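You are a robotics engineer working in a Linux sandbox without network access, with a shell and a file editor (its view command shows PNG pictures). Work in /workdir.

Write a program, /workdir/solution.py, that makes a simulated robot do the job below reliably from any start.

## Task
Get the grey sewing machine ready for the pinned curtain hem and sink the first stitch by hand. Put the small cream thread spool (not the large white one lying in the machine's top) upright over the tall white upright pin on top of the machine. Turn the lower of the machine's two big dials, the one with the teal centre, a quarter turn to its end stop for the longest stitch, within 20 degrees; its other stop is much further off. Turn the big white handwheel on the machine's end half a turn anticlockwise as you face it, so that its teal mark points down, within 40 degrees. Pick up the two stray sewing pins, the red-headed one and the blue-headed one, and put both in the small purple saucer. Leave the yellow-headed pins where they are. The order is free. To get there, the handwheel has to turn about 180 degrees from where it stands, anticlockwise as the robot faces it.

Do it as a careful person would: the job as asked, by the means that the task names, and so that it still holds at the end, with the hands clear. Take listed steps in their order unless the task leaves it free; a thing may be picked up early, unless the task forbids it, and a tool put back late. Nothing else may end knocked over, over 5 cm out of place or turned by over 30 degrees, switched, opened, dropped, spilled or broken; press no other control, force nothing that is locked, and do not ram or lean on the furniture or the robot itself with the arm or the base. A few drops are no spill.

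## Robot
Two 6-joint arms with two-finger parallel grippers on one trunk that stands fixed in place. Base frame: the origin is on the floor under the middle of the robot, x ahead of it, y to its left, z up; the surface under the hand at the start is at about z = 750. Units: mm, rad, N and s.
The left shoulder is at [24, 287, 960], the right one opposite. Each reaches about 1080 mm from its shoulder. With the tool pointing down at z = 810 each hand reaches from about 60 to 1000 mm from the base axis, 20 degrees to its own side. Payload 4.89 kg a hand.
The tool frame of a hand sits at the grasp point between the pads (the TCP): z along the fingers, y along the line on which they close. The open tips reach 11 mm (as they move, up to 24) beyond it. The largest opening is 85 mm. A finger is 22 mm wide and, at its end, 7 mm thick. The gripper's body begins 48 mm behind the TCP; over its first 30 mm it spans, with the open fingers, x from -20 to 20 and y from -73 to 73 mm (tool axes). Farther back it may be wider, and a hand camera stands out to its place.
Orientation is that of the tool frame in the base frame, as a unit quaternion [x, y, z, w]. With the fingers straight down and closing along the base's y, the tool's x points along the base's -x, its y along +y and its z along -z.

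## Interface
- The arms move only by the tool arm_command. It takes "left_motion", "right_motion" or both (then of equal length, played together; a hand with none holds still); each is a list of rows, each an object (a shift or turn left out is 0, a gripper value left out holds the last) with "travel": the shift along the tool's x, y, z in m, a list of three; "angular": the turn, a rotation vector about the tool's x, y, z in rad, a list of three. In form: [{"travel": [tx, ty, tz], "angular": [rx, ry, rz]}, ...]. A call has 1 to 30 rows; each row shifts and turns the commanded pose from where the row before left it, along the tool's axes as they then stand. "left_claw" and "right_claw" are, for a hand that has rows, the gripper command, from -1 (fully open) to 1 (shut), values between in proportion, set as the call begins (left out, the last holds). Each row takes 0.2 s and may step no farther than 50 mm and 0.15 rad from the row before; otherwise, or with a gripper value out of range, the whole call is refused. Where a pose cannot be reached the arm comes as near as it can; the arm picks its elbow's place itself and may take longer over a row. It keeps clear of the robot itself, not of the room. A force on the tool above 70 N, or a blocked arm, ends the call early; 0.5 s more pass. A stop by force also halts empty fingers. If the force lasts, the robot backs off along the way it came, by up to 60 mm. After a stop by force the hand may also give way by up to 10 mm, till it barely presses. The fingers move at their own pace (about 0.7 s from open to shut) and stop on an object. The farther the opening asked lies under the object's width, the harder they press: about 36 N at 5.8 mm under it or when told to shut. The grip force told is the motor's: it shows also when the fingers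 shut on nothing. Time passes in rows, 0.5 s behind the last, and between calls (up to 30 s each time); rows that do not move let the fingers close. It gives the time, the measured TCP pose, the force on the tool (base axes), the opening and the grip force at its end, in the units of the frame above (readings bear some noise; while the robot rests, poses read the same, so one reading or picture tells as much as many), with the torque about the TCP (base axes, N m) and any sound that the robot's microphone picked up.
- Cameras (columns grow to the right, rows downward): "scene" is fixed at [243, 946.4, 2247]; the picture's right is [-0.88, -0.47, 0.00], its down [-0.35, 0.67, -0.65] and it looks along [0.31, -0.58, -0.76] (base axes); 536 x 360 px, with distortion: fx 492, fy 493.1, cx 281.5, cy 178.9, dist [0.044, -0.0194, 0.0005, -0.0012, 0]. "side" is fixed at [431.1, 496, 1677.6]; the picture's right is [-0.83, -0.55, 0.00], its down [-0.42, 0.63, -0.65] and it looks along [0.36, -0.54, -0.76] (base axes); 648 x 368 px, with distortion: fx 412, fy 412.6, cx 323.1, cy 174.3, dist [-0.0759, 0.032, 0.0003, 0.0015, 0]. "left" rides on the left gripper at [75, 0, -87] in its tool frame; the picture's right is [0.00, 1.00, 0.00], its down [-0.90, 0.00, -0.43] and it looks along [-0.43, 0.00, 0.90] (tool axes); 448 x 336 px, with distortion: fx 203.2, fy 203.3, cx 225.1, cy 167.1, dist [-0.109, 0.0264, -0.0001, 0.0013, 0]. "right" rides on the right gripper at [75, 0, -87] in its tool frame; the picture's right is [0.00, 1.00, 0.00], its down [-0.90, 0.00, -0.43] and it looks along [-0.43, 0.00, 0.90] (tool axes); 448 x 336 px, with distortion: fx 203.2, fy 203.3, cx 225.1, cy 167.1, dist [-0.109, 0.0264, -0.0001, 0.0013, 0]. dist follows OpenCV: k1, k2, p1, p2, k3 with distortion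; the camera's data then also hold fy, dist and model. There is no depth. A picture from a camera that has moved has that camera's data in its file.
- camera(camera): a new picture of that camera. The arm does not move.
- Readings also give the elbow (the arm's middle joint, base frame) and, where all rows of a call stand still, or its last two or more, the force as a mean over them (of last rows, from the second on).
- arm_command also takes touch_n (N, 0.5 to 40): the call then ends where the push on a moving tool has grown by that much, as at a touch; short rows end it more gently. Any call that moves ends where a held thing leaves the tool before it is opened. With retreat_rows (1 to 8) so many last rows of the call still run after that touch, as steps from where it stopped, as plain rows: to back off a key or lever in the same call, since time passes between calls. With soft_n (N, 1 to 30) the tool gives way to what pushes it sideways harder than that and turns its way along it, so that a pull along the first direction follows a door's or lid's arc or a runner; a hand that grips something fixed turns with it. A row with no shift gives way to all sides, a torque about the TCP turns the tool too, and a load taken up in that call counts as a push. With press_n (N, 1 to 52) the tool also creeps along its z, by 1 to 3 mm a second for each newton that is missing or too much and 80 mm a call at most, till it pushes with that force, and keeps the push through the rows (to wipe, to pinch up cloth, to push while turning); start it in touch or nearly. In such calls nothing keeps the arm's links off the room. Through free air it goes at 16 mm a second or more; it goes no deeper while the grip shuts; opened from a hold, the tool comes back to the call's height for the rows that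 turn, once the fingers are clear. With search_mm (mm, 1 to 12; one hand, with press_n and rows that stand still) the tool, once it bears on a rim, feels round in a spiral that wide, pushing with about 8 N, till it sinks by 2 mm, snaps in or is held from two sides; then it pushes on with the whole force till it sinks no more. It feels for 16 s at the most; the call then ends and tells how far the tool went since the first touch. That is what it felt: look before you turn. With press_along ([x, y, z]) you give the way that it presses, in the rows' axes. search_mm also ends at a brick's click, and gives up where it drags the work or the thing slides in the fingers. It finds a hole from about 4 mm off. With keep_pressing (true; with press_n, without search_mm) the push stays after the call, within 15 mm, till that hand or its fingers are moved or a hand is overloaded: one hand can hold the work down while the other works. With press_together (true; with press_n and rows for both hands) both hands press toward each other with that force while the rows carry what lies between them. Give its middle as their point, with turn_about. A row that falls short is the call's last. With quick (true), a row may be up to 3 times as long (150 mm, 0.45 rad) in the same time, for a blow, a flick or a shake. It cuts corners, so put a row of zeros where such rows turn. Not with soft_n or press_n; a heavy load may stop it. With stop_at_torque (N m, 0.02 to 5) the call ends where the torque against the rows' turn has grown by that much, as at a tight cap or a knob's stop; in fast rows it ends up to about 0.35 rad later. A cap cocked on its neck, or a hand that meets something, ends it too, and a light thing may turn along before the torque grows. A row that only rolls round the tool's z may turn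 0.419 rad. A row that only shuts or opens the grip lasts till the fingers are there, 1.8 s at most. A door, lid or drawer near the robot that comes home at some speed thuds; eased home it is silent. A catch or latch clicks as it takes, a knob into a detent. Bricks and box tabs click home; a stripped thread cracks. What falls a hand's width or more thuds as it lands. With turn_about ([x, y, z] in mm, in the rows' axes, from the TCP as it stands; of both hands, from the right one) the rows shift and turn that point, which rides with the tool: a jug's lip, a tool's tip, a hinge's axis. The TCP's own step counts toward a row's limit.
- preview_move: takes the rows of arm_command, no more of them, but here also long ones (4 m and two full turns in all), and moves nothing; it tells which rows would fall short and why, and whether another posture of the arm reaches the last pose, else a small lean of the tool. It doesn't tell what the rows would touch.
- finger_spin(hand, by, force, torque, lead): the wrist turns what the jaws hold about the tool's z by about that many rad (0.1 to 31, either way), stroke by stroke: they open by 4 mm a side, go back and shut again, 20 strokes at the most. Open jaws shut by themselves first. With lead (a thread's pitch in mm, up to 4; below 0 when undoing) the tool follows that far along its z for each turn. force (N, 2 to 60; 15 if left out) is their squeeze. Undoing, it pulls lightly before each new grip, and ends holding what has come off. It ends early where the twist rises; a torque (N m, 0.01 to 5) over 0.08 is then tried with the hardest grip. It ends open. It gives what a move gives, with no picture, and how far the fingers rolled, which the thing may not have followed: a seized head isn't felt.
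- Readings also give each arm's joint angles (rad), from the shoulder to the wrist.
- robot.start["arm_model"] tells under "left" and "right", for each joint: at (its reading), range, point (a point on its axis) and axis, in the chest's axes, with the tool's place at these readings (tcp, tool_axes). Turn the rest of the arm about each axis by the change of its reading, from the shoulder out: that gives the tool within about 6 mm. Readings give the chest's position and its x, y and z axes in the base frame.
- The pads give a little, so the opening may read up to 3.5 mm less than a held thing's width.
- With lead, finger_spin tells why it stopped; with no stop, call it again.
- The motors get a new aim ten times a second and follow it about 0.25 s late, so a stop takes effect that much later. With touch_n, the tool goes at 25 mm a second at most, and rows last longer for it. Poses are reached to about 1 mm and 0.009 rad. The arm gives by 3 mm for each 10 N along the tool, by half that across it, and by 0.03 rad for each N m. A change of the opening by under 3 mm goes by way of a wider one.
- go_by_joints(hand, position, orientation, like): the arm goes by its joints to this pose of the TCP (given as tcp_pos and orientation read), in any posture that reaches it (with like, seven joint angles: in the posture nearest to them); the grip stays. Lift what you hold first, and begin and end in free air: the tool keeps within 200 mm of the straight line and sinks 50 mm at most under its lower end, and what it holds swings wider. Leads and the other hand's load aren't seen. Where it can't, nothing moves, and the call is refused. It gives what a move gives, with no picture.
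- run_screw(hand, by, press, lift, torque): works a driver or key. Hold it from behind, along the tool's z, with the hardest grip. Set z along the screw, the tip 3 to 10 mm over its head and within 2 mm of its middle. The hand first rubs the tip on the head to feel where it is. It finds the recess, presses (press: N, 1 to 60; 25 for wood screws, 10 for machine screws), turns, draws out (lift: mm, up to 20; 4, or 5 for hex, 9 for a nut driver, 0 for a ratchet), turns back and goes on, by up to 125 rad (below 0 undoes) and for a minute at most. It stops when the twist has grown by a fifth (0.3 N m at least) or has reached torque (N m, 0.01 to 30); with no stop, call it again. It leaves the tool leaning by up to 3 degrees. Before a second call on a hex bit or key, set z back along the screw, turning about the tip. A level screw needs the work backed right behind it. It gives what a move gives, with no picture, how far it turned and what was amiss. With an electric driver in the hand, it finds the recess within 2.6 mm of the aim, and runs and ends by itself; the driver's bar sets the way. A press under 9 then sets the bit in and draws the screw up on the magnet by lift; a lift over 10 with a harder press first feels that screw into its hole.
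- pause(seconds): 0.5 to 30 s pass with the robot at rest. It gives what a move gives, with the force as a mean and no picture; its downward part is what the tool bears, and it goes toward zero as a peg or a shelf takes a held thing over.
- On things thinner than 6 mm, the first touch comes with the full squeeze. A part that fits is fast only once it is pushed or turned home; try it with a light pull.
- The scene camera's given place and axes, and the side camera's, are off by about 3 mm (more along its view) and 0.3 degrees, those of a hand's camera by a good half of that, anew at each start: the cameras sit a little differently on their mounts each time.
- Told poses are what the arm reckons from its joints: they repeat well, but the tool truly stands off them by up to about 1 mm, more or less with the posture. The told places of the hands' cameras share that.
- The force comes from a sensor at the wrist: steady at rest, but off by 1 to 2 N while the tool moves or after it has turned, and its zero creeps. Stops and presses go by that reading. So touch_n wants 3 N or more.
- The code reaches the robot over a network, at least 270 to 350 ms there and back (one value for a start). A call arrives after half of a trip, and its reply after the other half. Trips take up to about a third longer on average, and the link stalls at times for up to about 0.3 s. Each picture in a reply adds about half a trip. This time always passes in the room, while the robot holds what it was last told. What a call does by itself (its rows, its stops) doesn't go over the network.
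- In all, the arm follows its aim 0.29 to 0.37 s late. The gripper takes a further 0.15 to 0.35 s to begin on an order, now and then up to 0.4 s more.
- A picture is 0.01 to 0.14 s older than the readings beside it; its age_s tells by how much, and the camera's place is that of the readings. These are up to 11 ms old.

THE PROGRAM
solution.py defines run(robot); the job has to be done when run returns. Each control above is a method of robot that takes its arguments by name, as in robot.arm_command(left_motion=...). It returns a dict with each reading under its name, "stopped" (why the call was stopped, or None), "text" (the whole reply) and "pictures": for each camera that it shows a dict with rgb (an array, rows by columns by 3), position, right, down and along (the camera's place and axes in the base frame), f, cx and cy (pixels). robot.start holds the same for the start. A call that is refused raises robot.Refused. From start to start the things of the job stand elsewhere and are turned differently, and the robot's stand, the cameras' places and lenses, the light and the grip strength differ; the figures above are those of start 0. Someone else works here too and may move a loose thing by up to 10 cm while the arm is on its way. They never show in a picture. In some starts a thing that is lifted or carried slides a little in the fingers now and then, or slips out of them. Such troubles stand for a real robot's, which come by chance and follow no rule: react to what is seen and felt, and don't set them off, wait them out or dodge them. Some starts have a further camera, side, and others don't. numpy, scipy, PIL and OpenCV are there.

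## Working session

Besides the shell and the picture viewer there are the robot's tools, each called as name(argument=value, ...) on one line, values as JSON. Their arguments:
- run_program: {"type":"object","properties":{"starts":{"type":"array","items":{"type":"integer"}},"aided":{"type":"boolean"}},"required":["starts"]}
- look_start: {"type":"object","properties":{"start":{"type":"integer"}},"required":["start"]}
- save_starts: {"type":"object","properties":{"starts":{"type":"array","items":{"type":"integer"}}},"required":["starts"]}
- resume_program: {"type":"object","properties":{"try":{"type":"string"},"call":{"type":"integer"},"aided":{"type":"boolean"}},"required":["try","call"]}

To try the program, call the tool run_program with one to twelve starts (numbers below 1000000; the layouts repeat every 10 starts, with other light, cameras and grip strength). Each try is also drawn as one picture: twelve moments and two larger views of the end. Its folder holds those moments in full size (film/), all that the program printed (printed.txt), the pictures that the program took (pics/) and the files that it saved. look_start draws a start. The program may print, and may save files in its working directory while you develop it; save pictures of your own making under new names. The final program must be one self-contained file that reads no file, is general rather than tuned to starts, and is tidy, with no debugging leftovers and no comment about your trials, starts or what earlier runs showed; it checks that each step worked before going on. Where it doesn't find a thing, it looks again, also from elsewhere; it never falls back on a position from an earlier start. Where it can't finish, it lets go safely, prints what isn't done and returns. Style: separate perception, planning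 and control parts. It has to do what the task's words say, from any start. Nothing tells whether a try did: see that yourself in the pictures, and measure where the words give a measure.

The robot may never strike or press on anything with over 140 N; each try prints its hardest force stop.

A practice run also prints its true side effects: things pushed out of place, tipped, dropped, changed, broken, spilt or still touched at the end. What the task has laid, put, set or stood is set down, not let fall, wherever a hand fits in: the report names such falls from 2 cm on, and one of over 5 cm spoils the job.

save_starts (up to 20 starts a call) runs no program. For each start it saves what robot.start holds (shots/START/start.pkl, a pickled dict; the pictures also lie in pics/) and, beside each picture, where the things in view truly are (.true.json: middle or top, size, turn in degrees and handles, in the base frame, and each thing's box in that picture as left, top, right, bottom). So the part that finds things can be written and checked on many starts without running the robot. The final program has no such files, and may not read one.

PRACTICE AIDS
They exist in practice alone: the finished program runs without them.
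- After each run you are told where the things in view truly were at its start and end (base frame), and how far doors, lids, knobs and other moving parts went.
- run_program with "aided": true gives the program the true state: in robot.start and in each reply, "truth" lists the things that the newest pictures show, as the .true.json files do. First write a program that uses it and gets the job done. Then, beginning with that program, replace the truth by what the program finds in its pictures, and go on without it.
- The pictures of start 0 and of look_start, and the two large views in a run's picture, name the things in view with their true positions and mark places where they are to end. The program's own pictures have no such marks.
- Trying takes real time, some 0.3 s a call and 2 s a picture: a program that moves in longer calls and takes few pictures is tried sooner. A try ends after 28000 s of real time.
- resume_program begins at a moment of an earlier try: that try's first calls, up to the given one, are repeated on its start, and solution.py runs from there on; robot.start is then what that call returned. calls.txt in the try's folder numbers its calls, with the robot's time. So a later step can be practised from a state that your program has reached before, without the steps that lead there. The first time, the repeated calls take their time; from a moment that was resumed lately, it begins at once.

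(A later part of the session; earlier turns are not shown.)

```bash
cd /workdir; wc -l src/*.py; cat mk.sh; cat src/40_job.py
```

```text
  106 src/00_head.py
  164 src/10_view.py
   93 src/12_find.py
   21 src/13_read.py
  265 src/14_things.py
  217 src/20_kin.py
  199 src/25_plan.py
  266 src/30_ctl.py
  345 src/40_job.py
 1676 total
#!/bin/bash
# ./mk.sh            final program;  ./mk.sh spy [extra]   with the logger
cd /workdir; python3 - "$@" <<'P'
import sys,glob,re
s='\n\n\n'.join(open(f).read().strip('\n') for f in sorted(glob.glob('src/*.py')))+'\n'
for a in sys.argv[1:]: s+=open(f'dev/{a}.py').read()
open('solution.py','w').write(s)
P
python3 -m py_compile solution.py; wc -l solution.py; date
class Step:
    """One part of the job. Its attempt() does what is still to do and checks the result, or raises Trouble."""
    goal, tries = "", 5

    def __init__(self, bench):
        self.bench, self.body = bench, bench.body
        self.missed = deque(maxlen=3)  # the latest grips that have come to nothing

    def put_down(self):
        self.body.set_down()

    def carry_out(self):
        """Attempts the step until it is done, each time with empty hands. Returns the last trouble if it never is."""
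        trouble, tries = None, self.tries
        while tries > 0:
            try:
                return self.attempt()
            except Trouble as error:
                trouble, tries = error, tries - error.weight
                print(f"Working on {self.goal}: {trouble}")
            for free_hand in (self.put_down, self.body.set_down):
                if self.body.held:
                    with suppress(Trouble):
                        free_hand()
        return trouble


class SpoolStep(Step):
    """Stands the spool over the post on the machine's top."""
    goal, tries = "the spool on its pin", 20

    def __init__(self, bench):
        super().__init__(bench)
        self.handled = False

    def attempt(self):
        bench = self.bench
        if bench.spool_placed and self.seated():
            return
        self.fetch()
        bench.spool_placed = True
        self.thread_on()
        if not (spool_on_post(self.body.look(), bench.machine) or self.seated()):
            raise Trouble("the spool is not on the pin")

    def seated(self):
        """Looks at the post from the side."""
        bench = self.bench
        bench.spool_placed = spool_on_post(bench.see_machine((POST_SEAT + POST_TIP) / 2, -40, 20, 220), bench.machine)
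        return bench.spool_placed

    def fetch(self):
        """Gets the spool into a hold that suits the post, setting it down on the way where it offers none."""
        for _ in range(5):
            self.bench.use("right")
            if self.take(self.tell_ends(self.bench.seek("spool"))):
                return
            self.put_down()
        raise Trouble("the spool offers no hold that suits the pin")

    def tell_ends(self, spool):
        """Finds out which end is the top, unless the spool still stands as it was put out."""
        if stands(spool) and not self.handled:
            return spool
        if not stands(spool):
            with suppress(OutOfReach):
                return right_way_round(self.bench.see(end_views(spool)), spool)
        return right_way_round(self.body.look(), spool)

    def setting(self, hand, held, goal):
        """How that hand can set the spool down as goal, or None."""
        high = goal.centre[2] > TABLE + SPOOL_HEIGHT
        room = self.bench.room(hand, "post" if high else "spool")
        return room.choose(spool_settings(held, goal, 72 if high else 20), *((50, 2) if high else (70, 0)))

    def plan_grip(self, spool):
        """The best hold, the poses that lead to it, and whether it serves for the post or only for a resting place."""
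        bench, seated = self.bench, seated_spool(self.bench.machine)
        goals = [seated] + resting_places(bench.machine, bench.loose_balls("spool"))
        for crowding in (3, math.inf):
            holds = [(held, avoiding(untried(options, self.missed), bench.clutter, 70, crowding)) for held, options in spool_holds(spool)]
            for goal, (held, options), hand in itertools.product(goals, holds, reversed(HANDS)):
                if goal is seated and not suits_post(held):
                    continue
                grip = bench.room(hand, "spool").choose(options, 70)
                if grip and self.setting(hand, held, goal):
                    bench.use(hand)
                    return held, grip.poses, goal is seated
        raise OutOfReach("the spool is out of reach")

    def take(self, spool):
        """Picks the spool up. Returns whether it can go straight to the post."""
        bench, body = self.bench, self.body
        held, (above, grip, lifted), direct = self.plan_grip(spool)
        bench.go(above, 70)
        shift = bench.last_look("spool", 8)
        self.handled = True
        if body.feel(shifted(grip, shift), 6) or not -4 < body.grip(0) - girth(held) < 8:
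            self.missed.append(grip)
            body.let_go(70, above)
            raise Trouble("the fingers missed the spool")
        body.held = Spool(in_hand(body.pose(), bench.seen.pop("spool")).centre * (X + Z), held.axis)
        body.line(shifted(lifted, shift), 70)
        return direct

    def hover(self):
        """Brings the spool upright over the post, going by a picture of both. Returns the poses (above, down, withdrawn)."""
        bench, body, machine = self.bench, self.body, self.bench.machine
        for look in range(4):
            near, above, down, withdrawn = bench.choose(spool_settings(body.held, seated_spool(machine), 72), 50, touching="post")
            off = np.linalg.norm(above.p - body.pose().p)
            if look and off < 6:
                return above, down, withdrawn
            if off > 30:
                bench.go(near)
            body.line(above)
            view = body.look()
            machine = refit_machine(view, seat_edges, machine)
            body.held = find_held_spool(view, body.pose(), body.held) or body.held
        raise Trouble("the spool keeps shifting in the fingers")

    def thread_on(self):
        """Lowers the spool over the post, feeling for the bore where it catches, and lets go."""
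        body = self.body
        for search in (5, 8, 10):
            above, down, withdrawn = self.hover()
            body.line(shifted(above, -8 * Z), 50)
            body.feel(shifted(down, -3 * Z), 4, 20)
            if body.pose().p[2] > down.p[2] + 48:
                body.press_down(6, search_mm=search)
            for _ in range(3):
                if 4 < body.pose().p[2] - down.p[2] <= 48:
                    body.press_down(6, soft_n=2)
            if body.pose().p[2] < down.p[2] + 18:
                self.bench.spool_placed = True
                return body.let_go(50, withdrawn)
            body.line(shifted(body.pose(), (above.p[2] - body.pose().p[2]) * Z), 40)
        raise Trouble("the spool doesn't go over the pin")

    def put_down(self):
        """Sets the held spool down on a free part of the table."""
        bench, body = self.bench, self.body
        for goal in resting_places(bench.machine, bench.loose_balls()):
            setting = self.setting(body.hand, body.held, goal)
            if setting:
                near, above, down, withdrawn = setting.poses
                bench.go(near)
                body.line(above)
                body.feel(shifted(down, -12 * Z), 4, 15)
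                bench.seen["spool"] = goal
                return body.let_go(70, withdrawn)
        raise Trouble("there is no place to set the spool down")


class KnobStep(Step):
    """Turns a knob by its rim, stroke by stroke, until a picture shows it at the wanted angle."""

    def turn_by(self, name, face, outward, depth, angle, stop_torque):
        """Turns clockwise by angle, or up to a stop."""
        bench, body = self.bench, self.body
        for hand in HANDS:
            plan = plan_strokes(bench.room(hand, name), face, outward, depth, angle)
            if plan:
                break
        else:
            raise Trouble(f"the {name} is out of reach")
        tilt, first, stroke = plan
        clocks = np.linspace(first, first + stroke, 2 + int(abs(stroke) / self.row_angle))
        grips = [knob_grip(face, outward, tilt, clock, depth) for clock in clocks]
        bench.use(hand)
        bench.go(shifted(grips[0], 30 * outward), 80)
        try:
            if body.feel(grips[0], 8):
                raise Trouble(f"the fingers met the {name} before they were around it")
            for number in range(round(angle / stroke)):
                if number:
                    body.grip(78)
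                    body.move(grips[::2][::-1])
                if abs(body.grip(0) - 2 * DIAL_RADIUS) > 5:
                    raise Trouble(f"the fingers missed the {name}")
                if body.follow(grips[1:], stop_at_torque=stop_torque):
                    break
        finally:
            body.let_go(80, shifted(body.pose(), 30 * outward))


class DialStep(KnobStep):
    """The longest stitch is set when the dial's last numeral stands at the top; it gets there clockwise."""
    goal, row_angle = "the stitch length dial at its stop", 2 * DEG

    def read(self):
        """The machine's place as the dial shows it, and how far the dial has still to turn."""
        for azimuth, dip in ((-60, 20), (-75, 32), (-50, 10)):
            view = self.bench.see_machine(DIAL_FACE, azimuth, dip, 190)
            machine = refit_machine(view, dial_edges, self.bench.machine)
            clock = read_dial(view, machine)
            if clock is not None:
                return machine, (60 * DEG - clock) % (2 * math.pi) - 60 * DEG
        raise Trouble("the dial can't be read")

    def attempt(self):
        self.bench.use("left")
        machine, to_go = self.read()
        if to_go > 7 * DEG:
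            self.turn_by("dial", machine.place(DIAL_FACE), machine.v, 13, to_go + 4 * DEG, 0.5)
            machine, to_go = self.read()
        if to_go > 7 * DEG:
            raise Trouble(f"the dial is {to_go / DEG:.0f} degrees short of its stop")


class WheelStep(KnobStep):
    """The handwheel goes anticlockwise until its mark points down."""
    goal, row_angle = "the handwheel's mark pointing down", 6 * DEG

    def read(self):
        """How far the handwheel has still to turn."""
        for azimuth, dip in ((-10, 10), (-25, 20), (0, 25)):
            clock = read_wheel(self.bench.see_machine(WHEEL_FACE, azimuth, dip, 190), self.bench.machine)
            if clock is not None:
                return (clock - 135 * DEG) % (2 * math.pi) - 45 * DEG
        raise Trouble("the handwheel's mark can't be seen")

    def attempt(self):
        self.bench.use("left")
        machine, to_go = self.bench.machine, self.read()
        if abs(to_go) > 22 * DEG:
            self.turn_by("wheel", machine.place(WHEEL_FACE), -machine.u, 19, -to_go, 1.0)
            to_go = self.read()
        if abs(to_go) > 22 * DEG:
            raise Trouble(f"the mark is {to_go / DEG:.0f} degrees short of pointing down")


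class PinsStep(Step):
    """Brings the stray pins to the saucer until a picture shows both in it."""
    goal, tries = "both stray pins in the saucer", 20

    def __init__(self, bench):
        super().__init__(bench)
        self.inside = {}  # the pins in the saucer, placed from its foot
        self.orders = itertools.cycle(itertools.permutations(PIN_COLOURS))

    def attempt(self):
        self.bench.use("left")
        missing = self.missing()
        for colour in next(self.orders):
            if colour in missing:
                self.take(colour + " pin")
                self.inside[colour] = self.lay_in_saucer()
                missing = self.missing()
        if missing:
            raise Trouble("not seen in the saucer: " + ", ".join(missing))

    def missing(self):
        """Looks into the saucer and returns the colours that aren't there; one that ought to be is looked for twice."""
        bench, found = self.bench, {}
        saucer = bench.seek("saucer")
        for view in (self.body.look, lambda: bench.see_table(saucer.foot, 0, 85, 175)):
            view = view()
            for colour in PIN_COLOURS:
                pin = find_pin_in_saucer(colour, view, saucer)
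                if pin:
                    found[colour] = Pin(pin.head - saucer.foot, pin.shaft)
            if set(found) >= set(self.inside):
                break
        self.inside = found
        return [colour for colour in PIN_COLOURS if colour not in found]

    def study(self, name):
        """Finds a pin on the table. Where its shaft is faint, it is looked at from more sides."""
        head, views = self.bench.seek(name).head, [self.body.look()]
        for aside, dip in CLOSE_SIDES[1:]:
            if not find_shaft(views, head)[1]:
                views.append(self.bench.see_table(head, aside, dip, 165))
        return find_shaft(views, head)[0]

    def touch_down(self, pose):
        """Lowers the fingertips until they touch, at about pose."""
        if not self.body.feel(shifted(pose, 6 * Z), 4):
            self.body.feel(shifted(pose, -4 * Z), 3, 5)

    def slide_clear(self, name, pin):
        """Draws a pin out to where the fingers fit around its head."""
        bench, body = self.bench, self.body
        slides = avoiding(pin_slides(pin, bench.clutter), bench.clutter, 0, 4)
        above, on_it, slid, lifted = bench.choose(slides, 0, -3, name)
        bench.go(above, 1)
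        self.touch_down(on_it)
        body.follow(between(body.pose(), shifted(body.pose(), slid.p - on_it.p), 3), press_n=4)
        body.line(lifted, 60)

    def take(self, name):
        """Sets the fingertips on the table on either side of the pin's head and pinches it."""
        bench, body = self.bench, self.body
        pin = self.study(name)
        if not avoiding(pin_grips(pin), bench.clutter, 10, 3):
            with suppress(OutOfReach):
                self.slide_clear(name, pin)
            pin = self.study(name)
        above, grip = bench.choose(avoiding(untried(pin_grips(pin), self.missed), bench.clutter, 10), 10, -3, name)
        bench.go(above, 30)
        grip = shifted(grip, bench.last_look(name, 4))
        body.grip(10)
        self.touch_down(grip)
        body.line(shifted(body.pose(), 0.3 * Z))
        if not 0.4 < body.grip(0) < 6:
            self.missed.append(grip)
            body.let_go(10, above)
            raise Trouble(f"the fingers missed the {name}")
        body.held = in_hand(body.pose(), Pin(bench.seen.pop(name).head, pin.shaft))
        body.line(above, 60)

    def lay_in_saucer(self):
        """Lays the held pin in the saucer, where a look from just above shows it. Returns the pin, placed from the saucer's foot."""
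        bench, body = self.bench, self.body
        for _ in range(4):
            saucer = bench.seen["saucer"]
            others = [Pin(saucer.foot + pin.head, pin.shaft) for pin in self.inside.values()]
            above, low = bench.choose(pin_releases(body.held, saucer, others), 20, touching="saucer")
            bench.go(above)
            moved = bench.sight("saucer", body.look())
            if moved <= 10:
                body.feel(shifted(low, bench.seen["saucer"].foot - saucer.foot), 3)
                pin = in_room(shifted(low, -saucer.foot), body.held)
                body.let_go(11, above)
                return pin
            if moved == math.inf:
                bench.seek("saucer")
        raise Trouble("the saucer keeps moving")


def run(robot):
    bench = Bench(Body(robot))
    steps = [SpoolStep(bench), DialStep(bench), WheelStep(bench), PinsStep(bench)]
    undone = {step.goal: "it was not begun" for step in steps}
    try:
        bench.locate_machine()
        for spot in search_spots(bench.machine)[:2]:
            bench.scan(spot)
        for step in steps:
            undone[step.goal] = step.carry_out()
        bench.park()
    except Trouble as trouble:
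        print(f"Stopped: {trouble}")
    for goal, reason in undone.items():
        print(f"Not done: {goal}, since {reason}" if reason else f"Done: {goal}")
```

```bash
cd /workdir; cat src/00_head.py src/30_ctl.py
```

```text
"""Gets the sewing machine ready: spool on its pin, stitch length dial to its stop,
handwheel half a turn, and the two stray pins into the saucer.

The file has three parts: perception (pictures to places), planning (places to
arm postures and paths) and control (paths to robot calls, and the job's steps).
Lengths are in mm, angles in rad, and places in the base frame unless said otherwise.
"""
import itertools
import math
from collections import deque, namedtuple
from contextlib import suppress
from functools import partial

import cv2
import numpy as np
from scipy.ndimage import gaussian_filter1d
from scipy.spatial.distance import cdist
from scipy.spatial.transform import Rotation

X, Y, Z = np.eye(3)
DEG = math.pi / 180
HANDS = ("left", "right")
TABLE = 750.0
OPEN = 85.0
CAMERA_AT, CAMERA_PITCH = np.array([75.0, 0.0, -87.5]), 25.5 * DEG

# Sizes of the things. Places on the machine are (u, v, h): u runs from the handwheel's
# end toward the needle, v from the handwheel's axis toward the dials, h up from the table.
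WHEEL_FACE, WHEEL_RADIUS = np.array([-27.0, 0.0, 226.0]), 34.0
DIAL_FACE, DIAL_RADIUS, DIAL_HUB_RADIUS = np.array([70.6, 73.5, 133.0]), 34.5, 14.5
UPPER_DIAL_FACE, UPPER_DIAL_RADIUS = np.array([63.5, 74.5, 227.5]), 23.0
POST_SEAT, POST_TIP = np.array([36.9, -35.0, 288.0]), np.array([36.9, -35.0, 345.0])
POST_RADIUS, FELT_RADIUS = 3.0, 16.2
SPOOL_RADIUS, SPOOL_HEIGHT, BORE_RADIUS = 14.5, 56.0, 3.4
THREAD_RADIUS, THREAD_LENGTH = 13.2, 48.0
SAUCER_RADIUS, SAUCER_HEIGHT = 37.5, 14.0
PIN_LENGTH, PIN_HEAD_RADIUS = 39.0, 2.0
PIN_COLOURS = ("red", "blue")

Pose = namedtuple("Pose", "p R")
Spool = namedtuple("Spool", "centre axis")  # the axis points from its foot to its top
Pin = namedtuple("Pin", "head shaft")  # the shaft points from its head to its point
Saucer = namedtuple("Saucer", "foot")


def unit(v):
    return v / np.linalg.norm(v, axis=-1, keepdims=True)


def turn(axis, angle):
    """Rotation matrix about a unit axis; an array of angles gives a stack of them."""
    return Rotation.from_rotvec(np.multiply.outer(angle, axis)).as_matrix()


def heading(azimuth, dip=0.0):
    """Unit vector toward an azimuth, dipping below the horizontal."""
    return np.array([math.cos(azimuth) * math.cos(dip), math.sin(azimuth) * math.cos(dip), -math.sin(dip)])


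def bearing(v):
    """The azimuth of a vector."""
    return math.atan2(v[1], v[0])


def wrap(angle):
    return (angle + math.pi) % (2 * math.pi) - math.pi


def shifted(pose, by):
    return Pose(pose.p + by, pose.R)


def swung(pose, centre, axis, angle):
    """The pose after a turn about the axis through centre."""
    R = turn(axis, angle)
    return Pose(centre + R @ (pose.p - centre), R @ pose.R)


def in_hand(pose, thing):
    """A spool or pin, restated in the tool frame."""
    return type(thing)(pose.R.T @ (thing[0] - pose.p), pose.R.T @ thing[1])


def in_room(pose, thing):
    return type(thing)(pose.p + thing[0] @ pose.R.T, thing[1] @ pose.R.T)


def stands(spool):
    return abs(spool.axis[2]) > 0.7


class Machine:
    """Where the sewing machine stands."""

    def __init__(self, x, y, yaw, z=TABLE):
        self.origin, self.yaw = np.array([x, y, z]), yaw
        self.axes = turn(Z, yaw)
        self.u, self.v = self.axes[:, 0], self.axes[:, 1]

    def place(self, local):
        return self.origin + np.asarray(local, float) @ self.axes.T

    def local(self, points):
        return (points - self.origin) @ self.axes


# ======================================================================================
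# Control
# ======================================================================================

class Trouble(Exception):
    """A step could not go on as planned."""
    weight = 1  # how many of a step's tries it uses up


class OutOfReach(Trouble):
    """No arm can get there."""
    weight = 3


class Missing(Trouble):
    """A search of the whole table didn't show the thing."""
    weight = 10


class Body:
    """Moves the arm that is at work, works its gripper and takes pictures."""

    def __init__(self, robot):
        self.robot, self.reading, self.hand = robot, robot.start, "right"
        self.arms = {hand: Arm(hand, robot.start) for hand in HANDS}
        self.mounts = {hand: [] for hand in HANDS}
        self.held = None  # the loose thing in the working hand, in its tool frame
        self.lost_at = None  # about where a thing last went missing

    def pose(self, hand=None):
        hand = hand or self.hand
        return Pose(np.array(self.reading[hand + "_tcp_pos"], float),
                    Rotation.from_quat(self.reading[hand + "_orientation"]).as_matrix())

    def joints(self, hand=None):
        return np.delete(self.reading[(hand or self.hand) + "_joint angles"], 2)

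    def width(self, hand=None):
        return float(np.clip(self.reading[(hand or self.hand) + "_width"], 0, OPEN))

    def view(self, camera, picture):
        """The picture as a View; one that shows the open gripper also tells where its camera truly sits."""
        if camera not in HANDS:
            return View(picture)
        pose, mounts = self.pose(camera), self.mounts[camera]
        mount = find_mount(picture, pose) if len(mounts) < 3 and self.width(camera) > OPEN - 1 else None
        if mount is not None:
            mounts.append(mount)
        fingers = [(pose.p + pose.R @ ball[:3], ball[3]) for ball in hand_balls(self.width(camera))[:Room.FINGERS]]
        return View(picture, pose.p + pose.R @ np.median(mounts, axis=0) if mounts else None, fingers)

    def look(self, camera=None):
        camera = camera or self.hand
        return self.view(camera, self.robot.camera(camera=camera)["pictures"][camera])

    def follow(self, poses, width=None, **options):
        """Plays one row for each pose. Returns why the motion ended early, or None."""
        if width is not None:
            options[self.hand + "_claw"] = float(np.clip(1 - 2 * width / OPEN, -1, 1))
        for first in range(0, len(poses), 30):
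            way = [self.pose()] + poses[first:first + 30]
            rows = [{"travel": (a.R.T @ (b.p - a.p) / 1000).tolist(),
                     "angular": Rotation.from_matrix(a.R.T @ b.R).as_rotvec().tolist()} for a, b in zip(way, way[1:])]
            try:
                self.reading = self.robot.arm_command(**{self.hand + "_motion": rows}, **options)
            except self.robot.Refused as refusal:
                raise Trouble(f"a move was refused ({refusal})") from refusal
            if self.held and self.width() < 0.4:
                self.held, self.lost_at = None, way[len(way) // 2].p if not self.reading["stopped"] else self.pose().p
                raise Trouble("it slipped from the fingers")
            if self.reading["stopped"]:
                return self.reading["stopped"]
        return None

    def move(self, poses, width=None):
        """Follows poses through what should be free air."""
        stopped = self.follow(poses, width)
        if stopped or np.linalg.norm(self.pose().p - poses[-1].p) > 20:
            raise Trouble(stopped or "the arm fell short of its aim")

    def line(self, goal, speed=100.0, width=None):
        """Moves straight to goal at about speed mm/s."""
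        self.move(between(self.pose(), goal, 0.2 * speed, 0.1), width)

    def feel(self, goal, force, speed=25.0):
        """Moves straight toward goal. Returns whether a touch of that force ended the move."""
        return bool(self.follow(between(self.pose(), goal, 0.2 * speed, 0.1), touch_n=force))

    def press_down(self, force, **options):
        pose = self.pose()
        self.follow([pose] * 3, press_n=force, press_along=(pose.R.T @ -Z).tolist(), **options)

    def grip(self, width):
        """Opens or shuts the fingers. Returns the opening that they come to."""
        self.follow([self.pose()], width)
        return self.width()

    def let_go(self, width, away):
        self.held = None
        self.grip(width)
        self.line(away)

    def set_down(self):
        """Lowers what is held onto whatever is under the hand, and lets go."""
        start = self.pose()
        self.feel(shifted(start, (TABLE - start.p[2]) * Z), 3)
        self.let_go(self.width() + 16, start)

    def along(self, route, width=None, speed=170.0):
        """Moves through a list of postures."""
        arm, poses = self.arms[self.hand], []
        for a, b in zip(route, route[1:]):
            fine = arm.poses(np.linspace(a, b, 21))
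            shift = max(np.linalg.norm(g.p - f.p) for f, g in zip(fine, fine[1:]))
            spin = max(Rotation.from_matrix(f.R.T @ g.R).magnitude() for f, g in zip(fine, fine[1:]))
            count = math.ceil(max(20 * shift / (0.2 * speed), 20 * spin / 0.125, np.abs(b - a).max() / 0.14, 1))
            poses += arm.poses(np.linspace(a, b, count + 1))[1:]
        self.move(poses, width)


class Bench:
    """Keeps what is known of the work place, takes the arms around it and looks for things on it."""

    def __init__(self, body):
        self.body, self.machine = body, None
        self.seen = {}  # the loose things on the table, as last seen
        self.clutter = np.empty((0, 3))  # what stands about the thing that was last inspected
        self.doubted = {}  # where things didn't show just before a grip
        self.spool_placed = False

    def room(self, hand, touching=None):
        """The room as it is for that hand once it is at work; touching names the thing that it may meet."""
        other = HANDS[hand == "left"]
        posture = self.body.joints(other) if hand == self.body.hand else PARKED
        return Room(self.body.arms[hand], self.machine, self.body.arms[other].balls(posture, OPEN),
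                    self.loose_balls(touching), self.spool_placed, touching)

    def loose_balls(self, without=None):
        return [ball for name, thing in self.seen.items() if name != without for ball in cover(thing)]

    def use(self, hand):
        """Puts that hand to work; the other waits parked."""
        if hand != self.body.hand:
            self.park()
            self.body.hand = hand

    def park(self):
        self.go_posture(PARKED, OPEN)

    def go_posture(self, posture, width=None):
        body = self.body
        route = self.room(body.hand).route(body.joints(), posture, max(body.width(), width or 0), 15 if isinstance(body.held, Pin) else 28)
        if route is None:
            raise OutOfReach("there is no clear way for the arm")
        body.along(route, width)

    def go(self, pose, width=None):
        self.go_posture(self.body.arms[self.body.hand].joints([pose])[0], width)

    def choose(self, options, width, finger_gap=2.0, touching=None):
        """The poses of the best option. Where only the other hand can follow one and nothing is held, that hand takes over."""
        for hand in sorted(HANDS, key=lambda hand: hand != self.body.hand)[:1 if self.body.held else 2]:
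            option = self.room(hand, touching).choose(options, width, finger_gap)
            if option:
                self.use(hand)
                return option.poses
        raise OutOfReach("it is out of reach")

    def see(self, options):
        """A picture from the best of some camera poses."""
        pose, = self.choose(options, OPEN, 20)
        self.go(pose, None if self.body.held else OPEN)
        return self.body.look()

    def see_machine(self, part, azimuth, dip, distance):
        """A picture of a place on the machine, toward an azimuth counted from the machine's (degrees)."""
        return self.see(view_options(self.machine.place(part), self.machine.yaw / DEG + azimuth, dip, distance))

    def see_table(self, spot, aside, dip, distance):
        """A picture of a spot on the table, toward an azimuth counted from the line from the shoulder (degrees)."""
        toward = bearing(spot - self.body.arms[self.body.hand].base) / DEG
        return self.see(view_options(spot, toward + aside, dip, distance))

    def first_views(self):
        """The pictures of the start; after them, new ones with the arms out of the way; after those, ones from a hand."""
        pictures = self.body.robot.start["pictures"]
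        views = {camera: self.body.view(camera, picture) for camera, picture in pictures.items()}
        fixed = [camera for camera in views if camera not in HANDS]
        yield from (views[camera] for camera in fixed)
        self.use("left")
        self.park()
        yield from (self.body.look(camera) for camera in fixed)
        for y in (-200, 200):
            yield self.see_table(np.array([750, y, TABLE + 100]), 0, 45, 600)

    def locate_machine(self):
        """Finds the machine roughly from afar, then exactly from a corner that shows handwheel, dials and post."""
        for view in self.first_views():
            rough = find_machine(view, (750, 0), 600)
            if rough:
                self.machine = rough
                self.use("left")
                exact = find_machine(self.see_machine([40, 30, 190], -35, 25, 330), rough.place(DIAL_FACE), 60)
                if exact:
                    self.machine = exact
                    return
        raise Trouble("the sewing machine was not found")

    def scan(self, spot):
        """Looks down on the table about spot and notes the loose things there."""
        view = self.see_table(spot, 0, 75, 240)
        for name, finder in FINDERS.items():
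            thing = None if name == "spool" and self.spool_placed else finder(view, spot, 220)
            if thing and not hidden_by(self.machine, view.eye, thing[0]):
                self.seen[name] = thing

    def sight(self, name, view):
        """Updates a thing's place from a picture that should show it. Returns how far it has moved, or inf if it doesn't show."""
        place = self.seen[name][0]
        thing = FINDERS[name](view, place, 30) or FINDERS[name](view, place, 140)
        if not thing:
            return math.inf
        self.seen[name] = thing
        return np.linalg.norm(thing[0] - place)

    def inspect(self, name):
        """Looks closely at where a thing was last seen, at need from several sides, and follows it if it has moved.

        Returns whether it is there; if not, it is forgotten.
        """
        for aside, dip in CLOSE_SIDES:
            for _ in range(3):
                view = self.see_table(self.seen[name][0], aside, dip, 190 if name == "spool" else 165)
                moved = self.sight(name, view)
                if moved <= 45:
                    self.clutter = find_clutter(view, self.seen[name][0], cover(self.seen[name]))
                    return True
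                if moved == math.inf:
                    break
        self.body.lost_at = self.seen.pop(name)[0]
        return False

    def last_look(self, name, leeway):
        """From just above a thing: how far it lies from where it was seen.

        It can be hard to make out from here, so a thing that was doubted before and has lain still since counts as there.
        """
        thing, doubted = self.seen[name], self.doubted.pop(name, math.inf)
        if self.sight(name, self.body.look()) > leeway:
            if np.linalg.norm(doubted - thing[0]) > leeway:
                self.doubted[name] = thing[0]
                raise Trouble(f"the {name} is not seen where it was")
            self.seen[name] = thing
        return self.seen[name][0] - thing[0]

    def seek(self, name):
        """Returns a thing as seen from close by; searches the table if it isn't where it was last seen."""
        with suppress(OutOfReach):
            if name in self.seen and self.inspect(name):
                return self.seen[name]
        for spot in search_spots(self.machine, self.body.lost_at):
            with suppress(OutOfReach):
                self.scan(spot)
                if name in self.seen and self.inspect(name):
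                    return self.seen[name]
        raise Missing(f"the {name} is nowhere to be seen")
```

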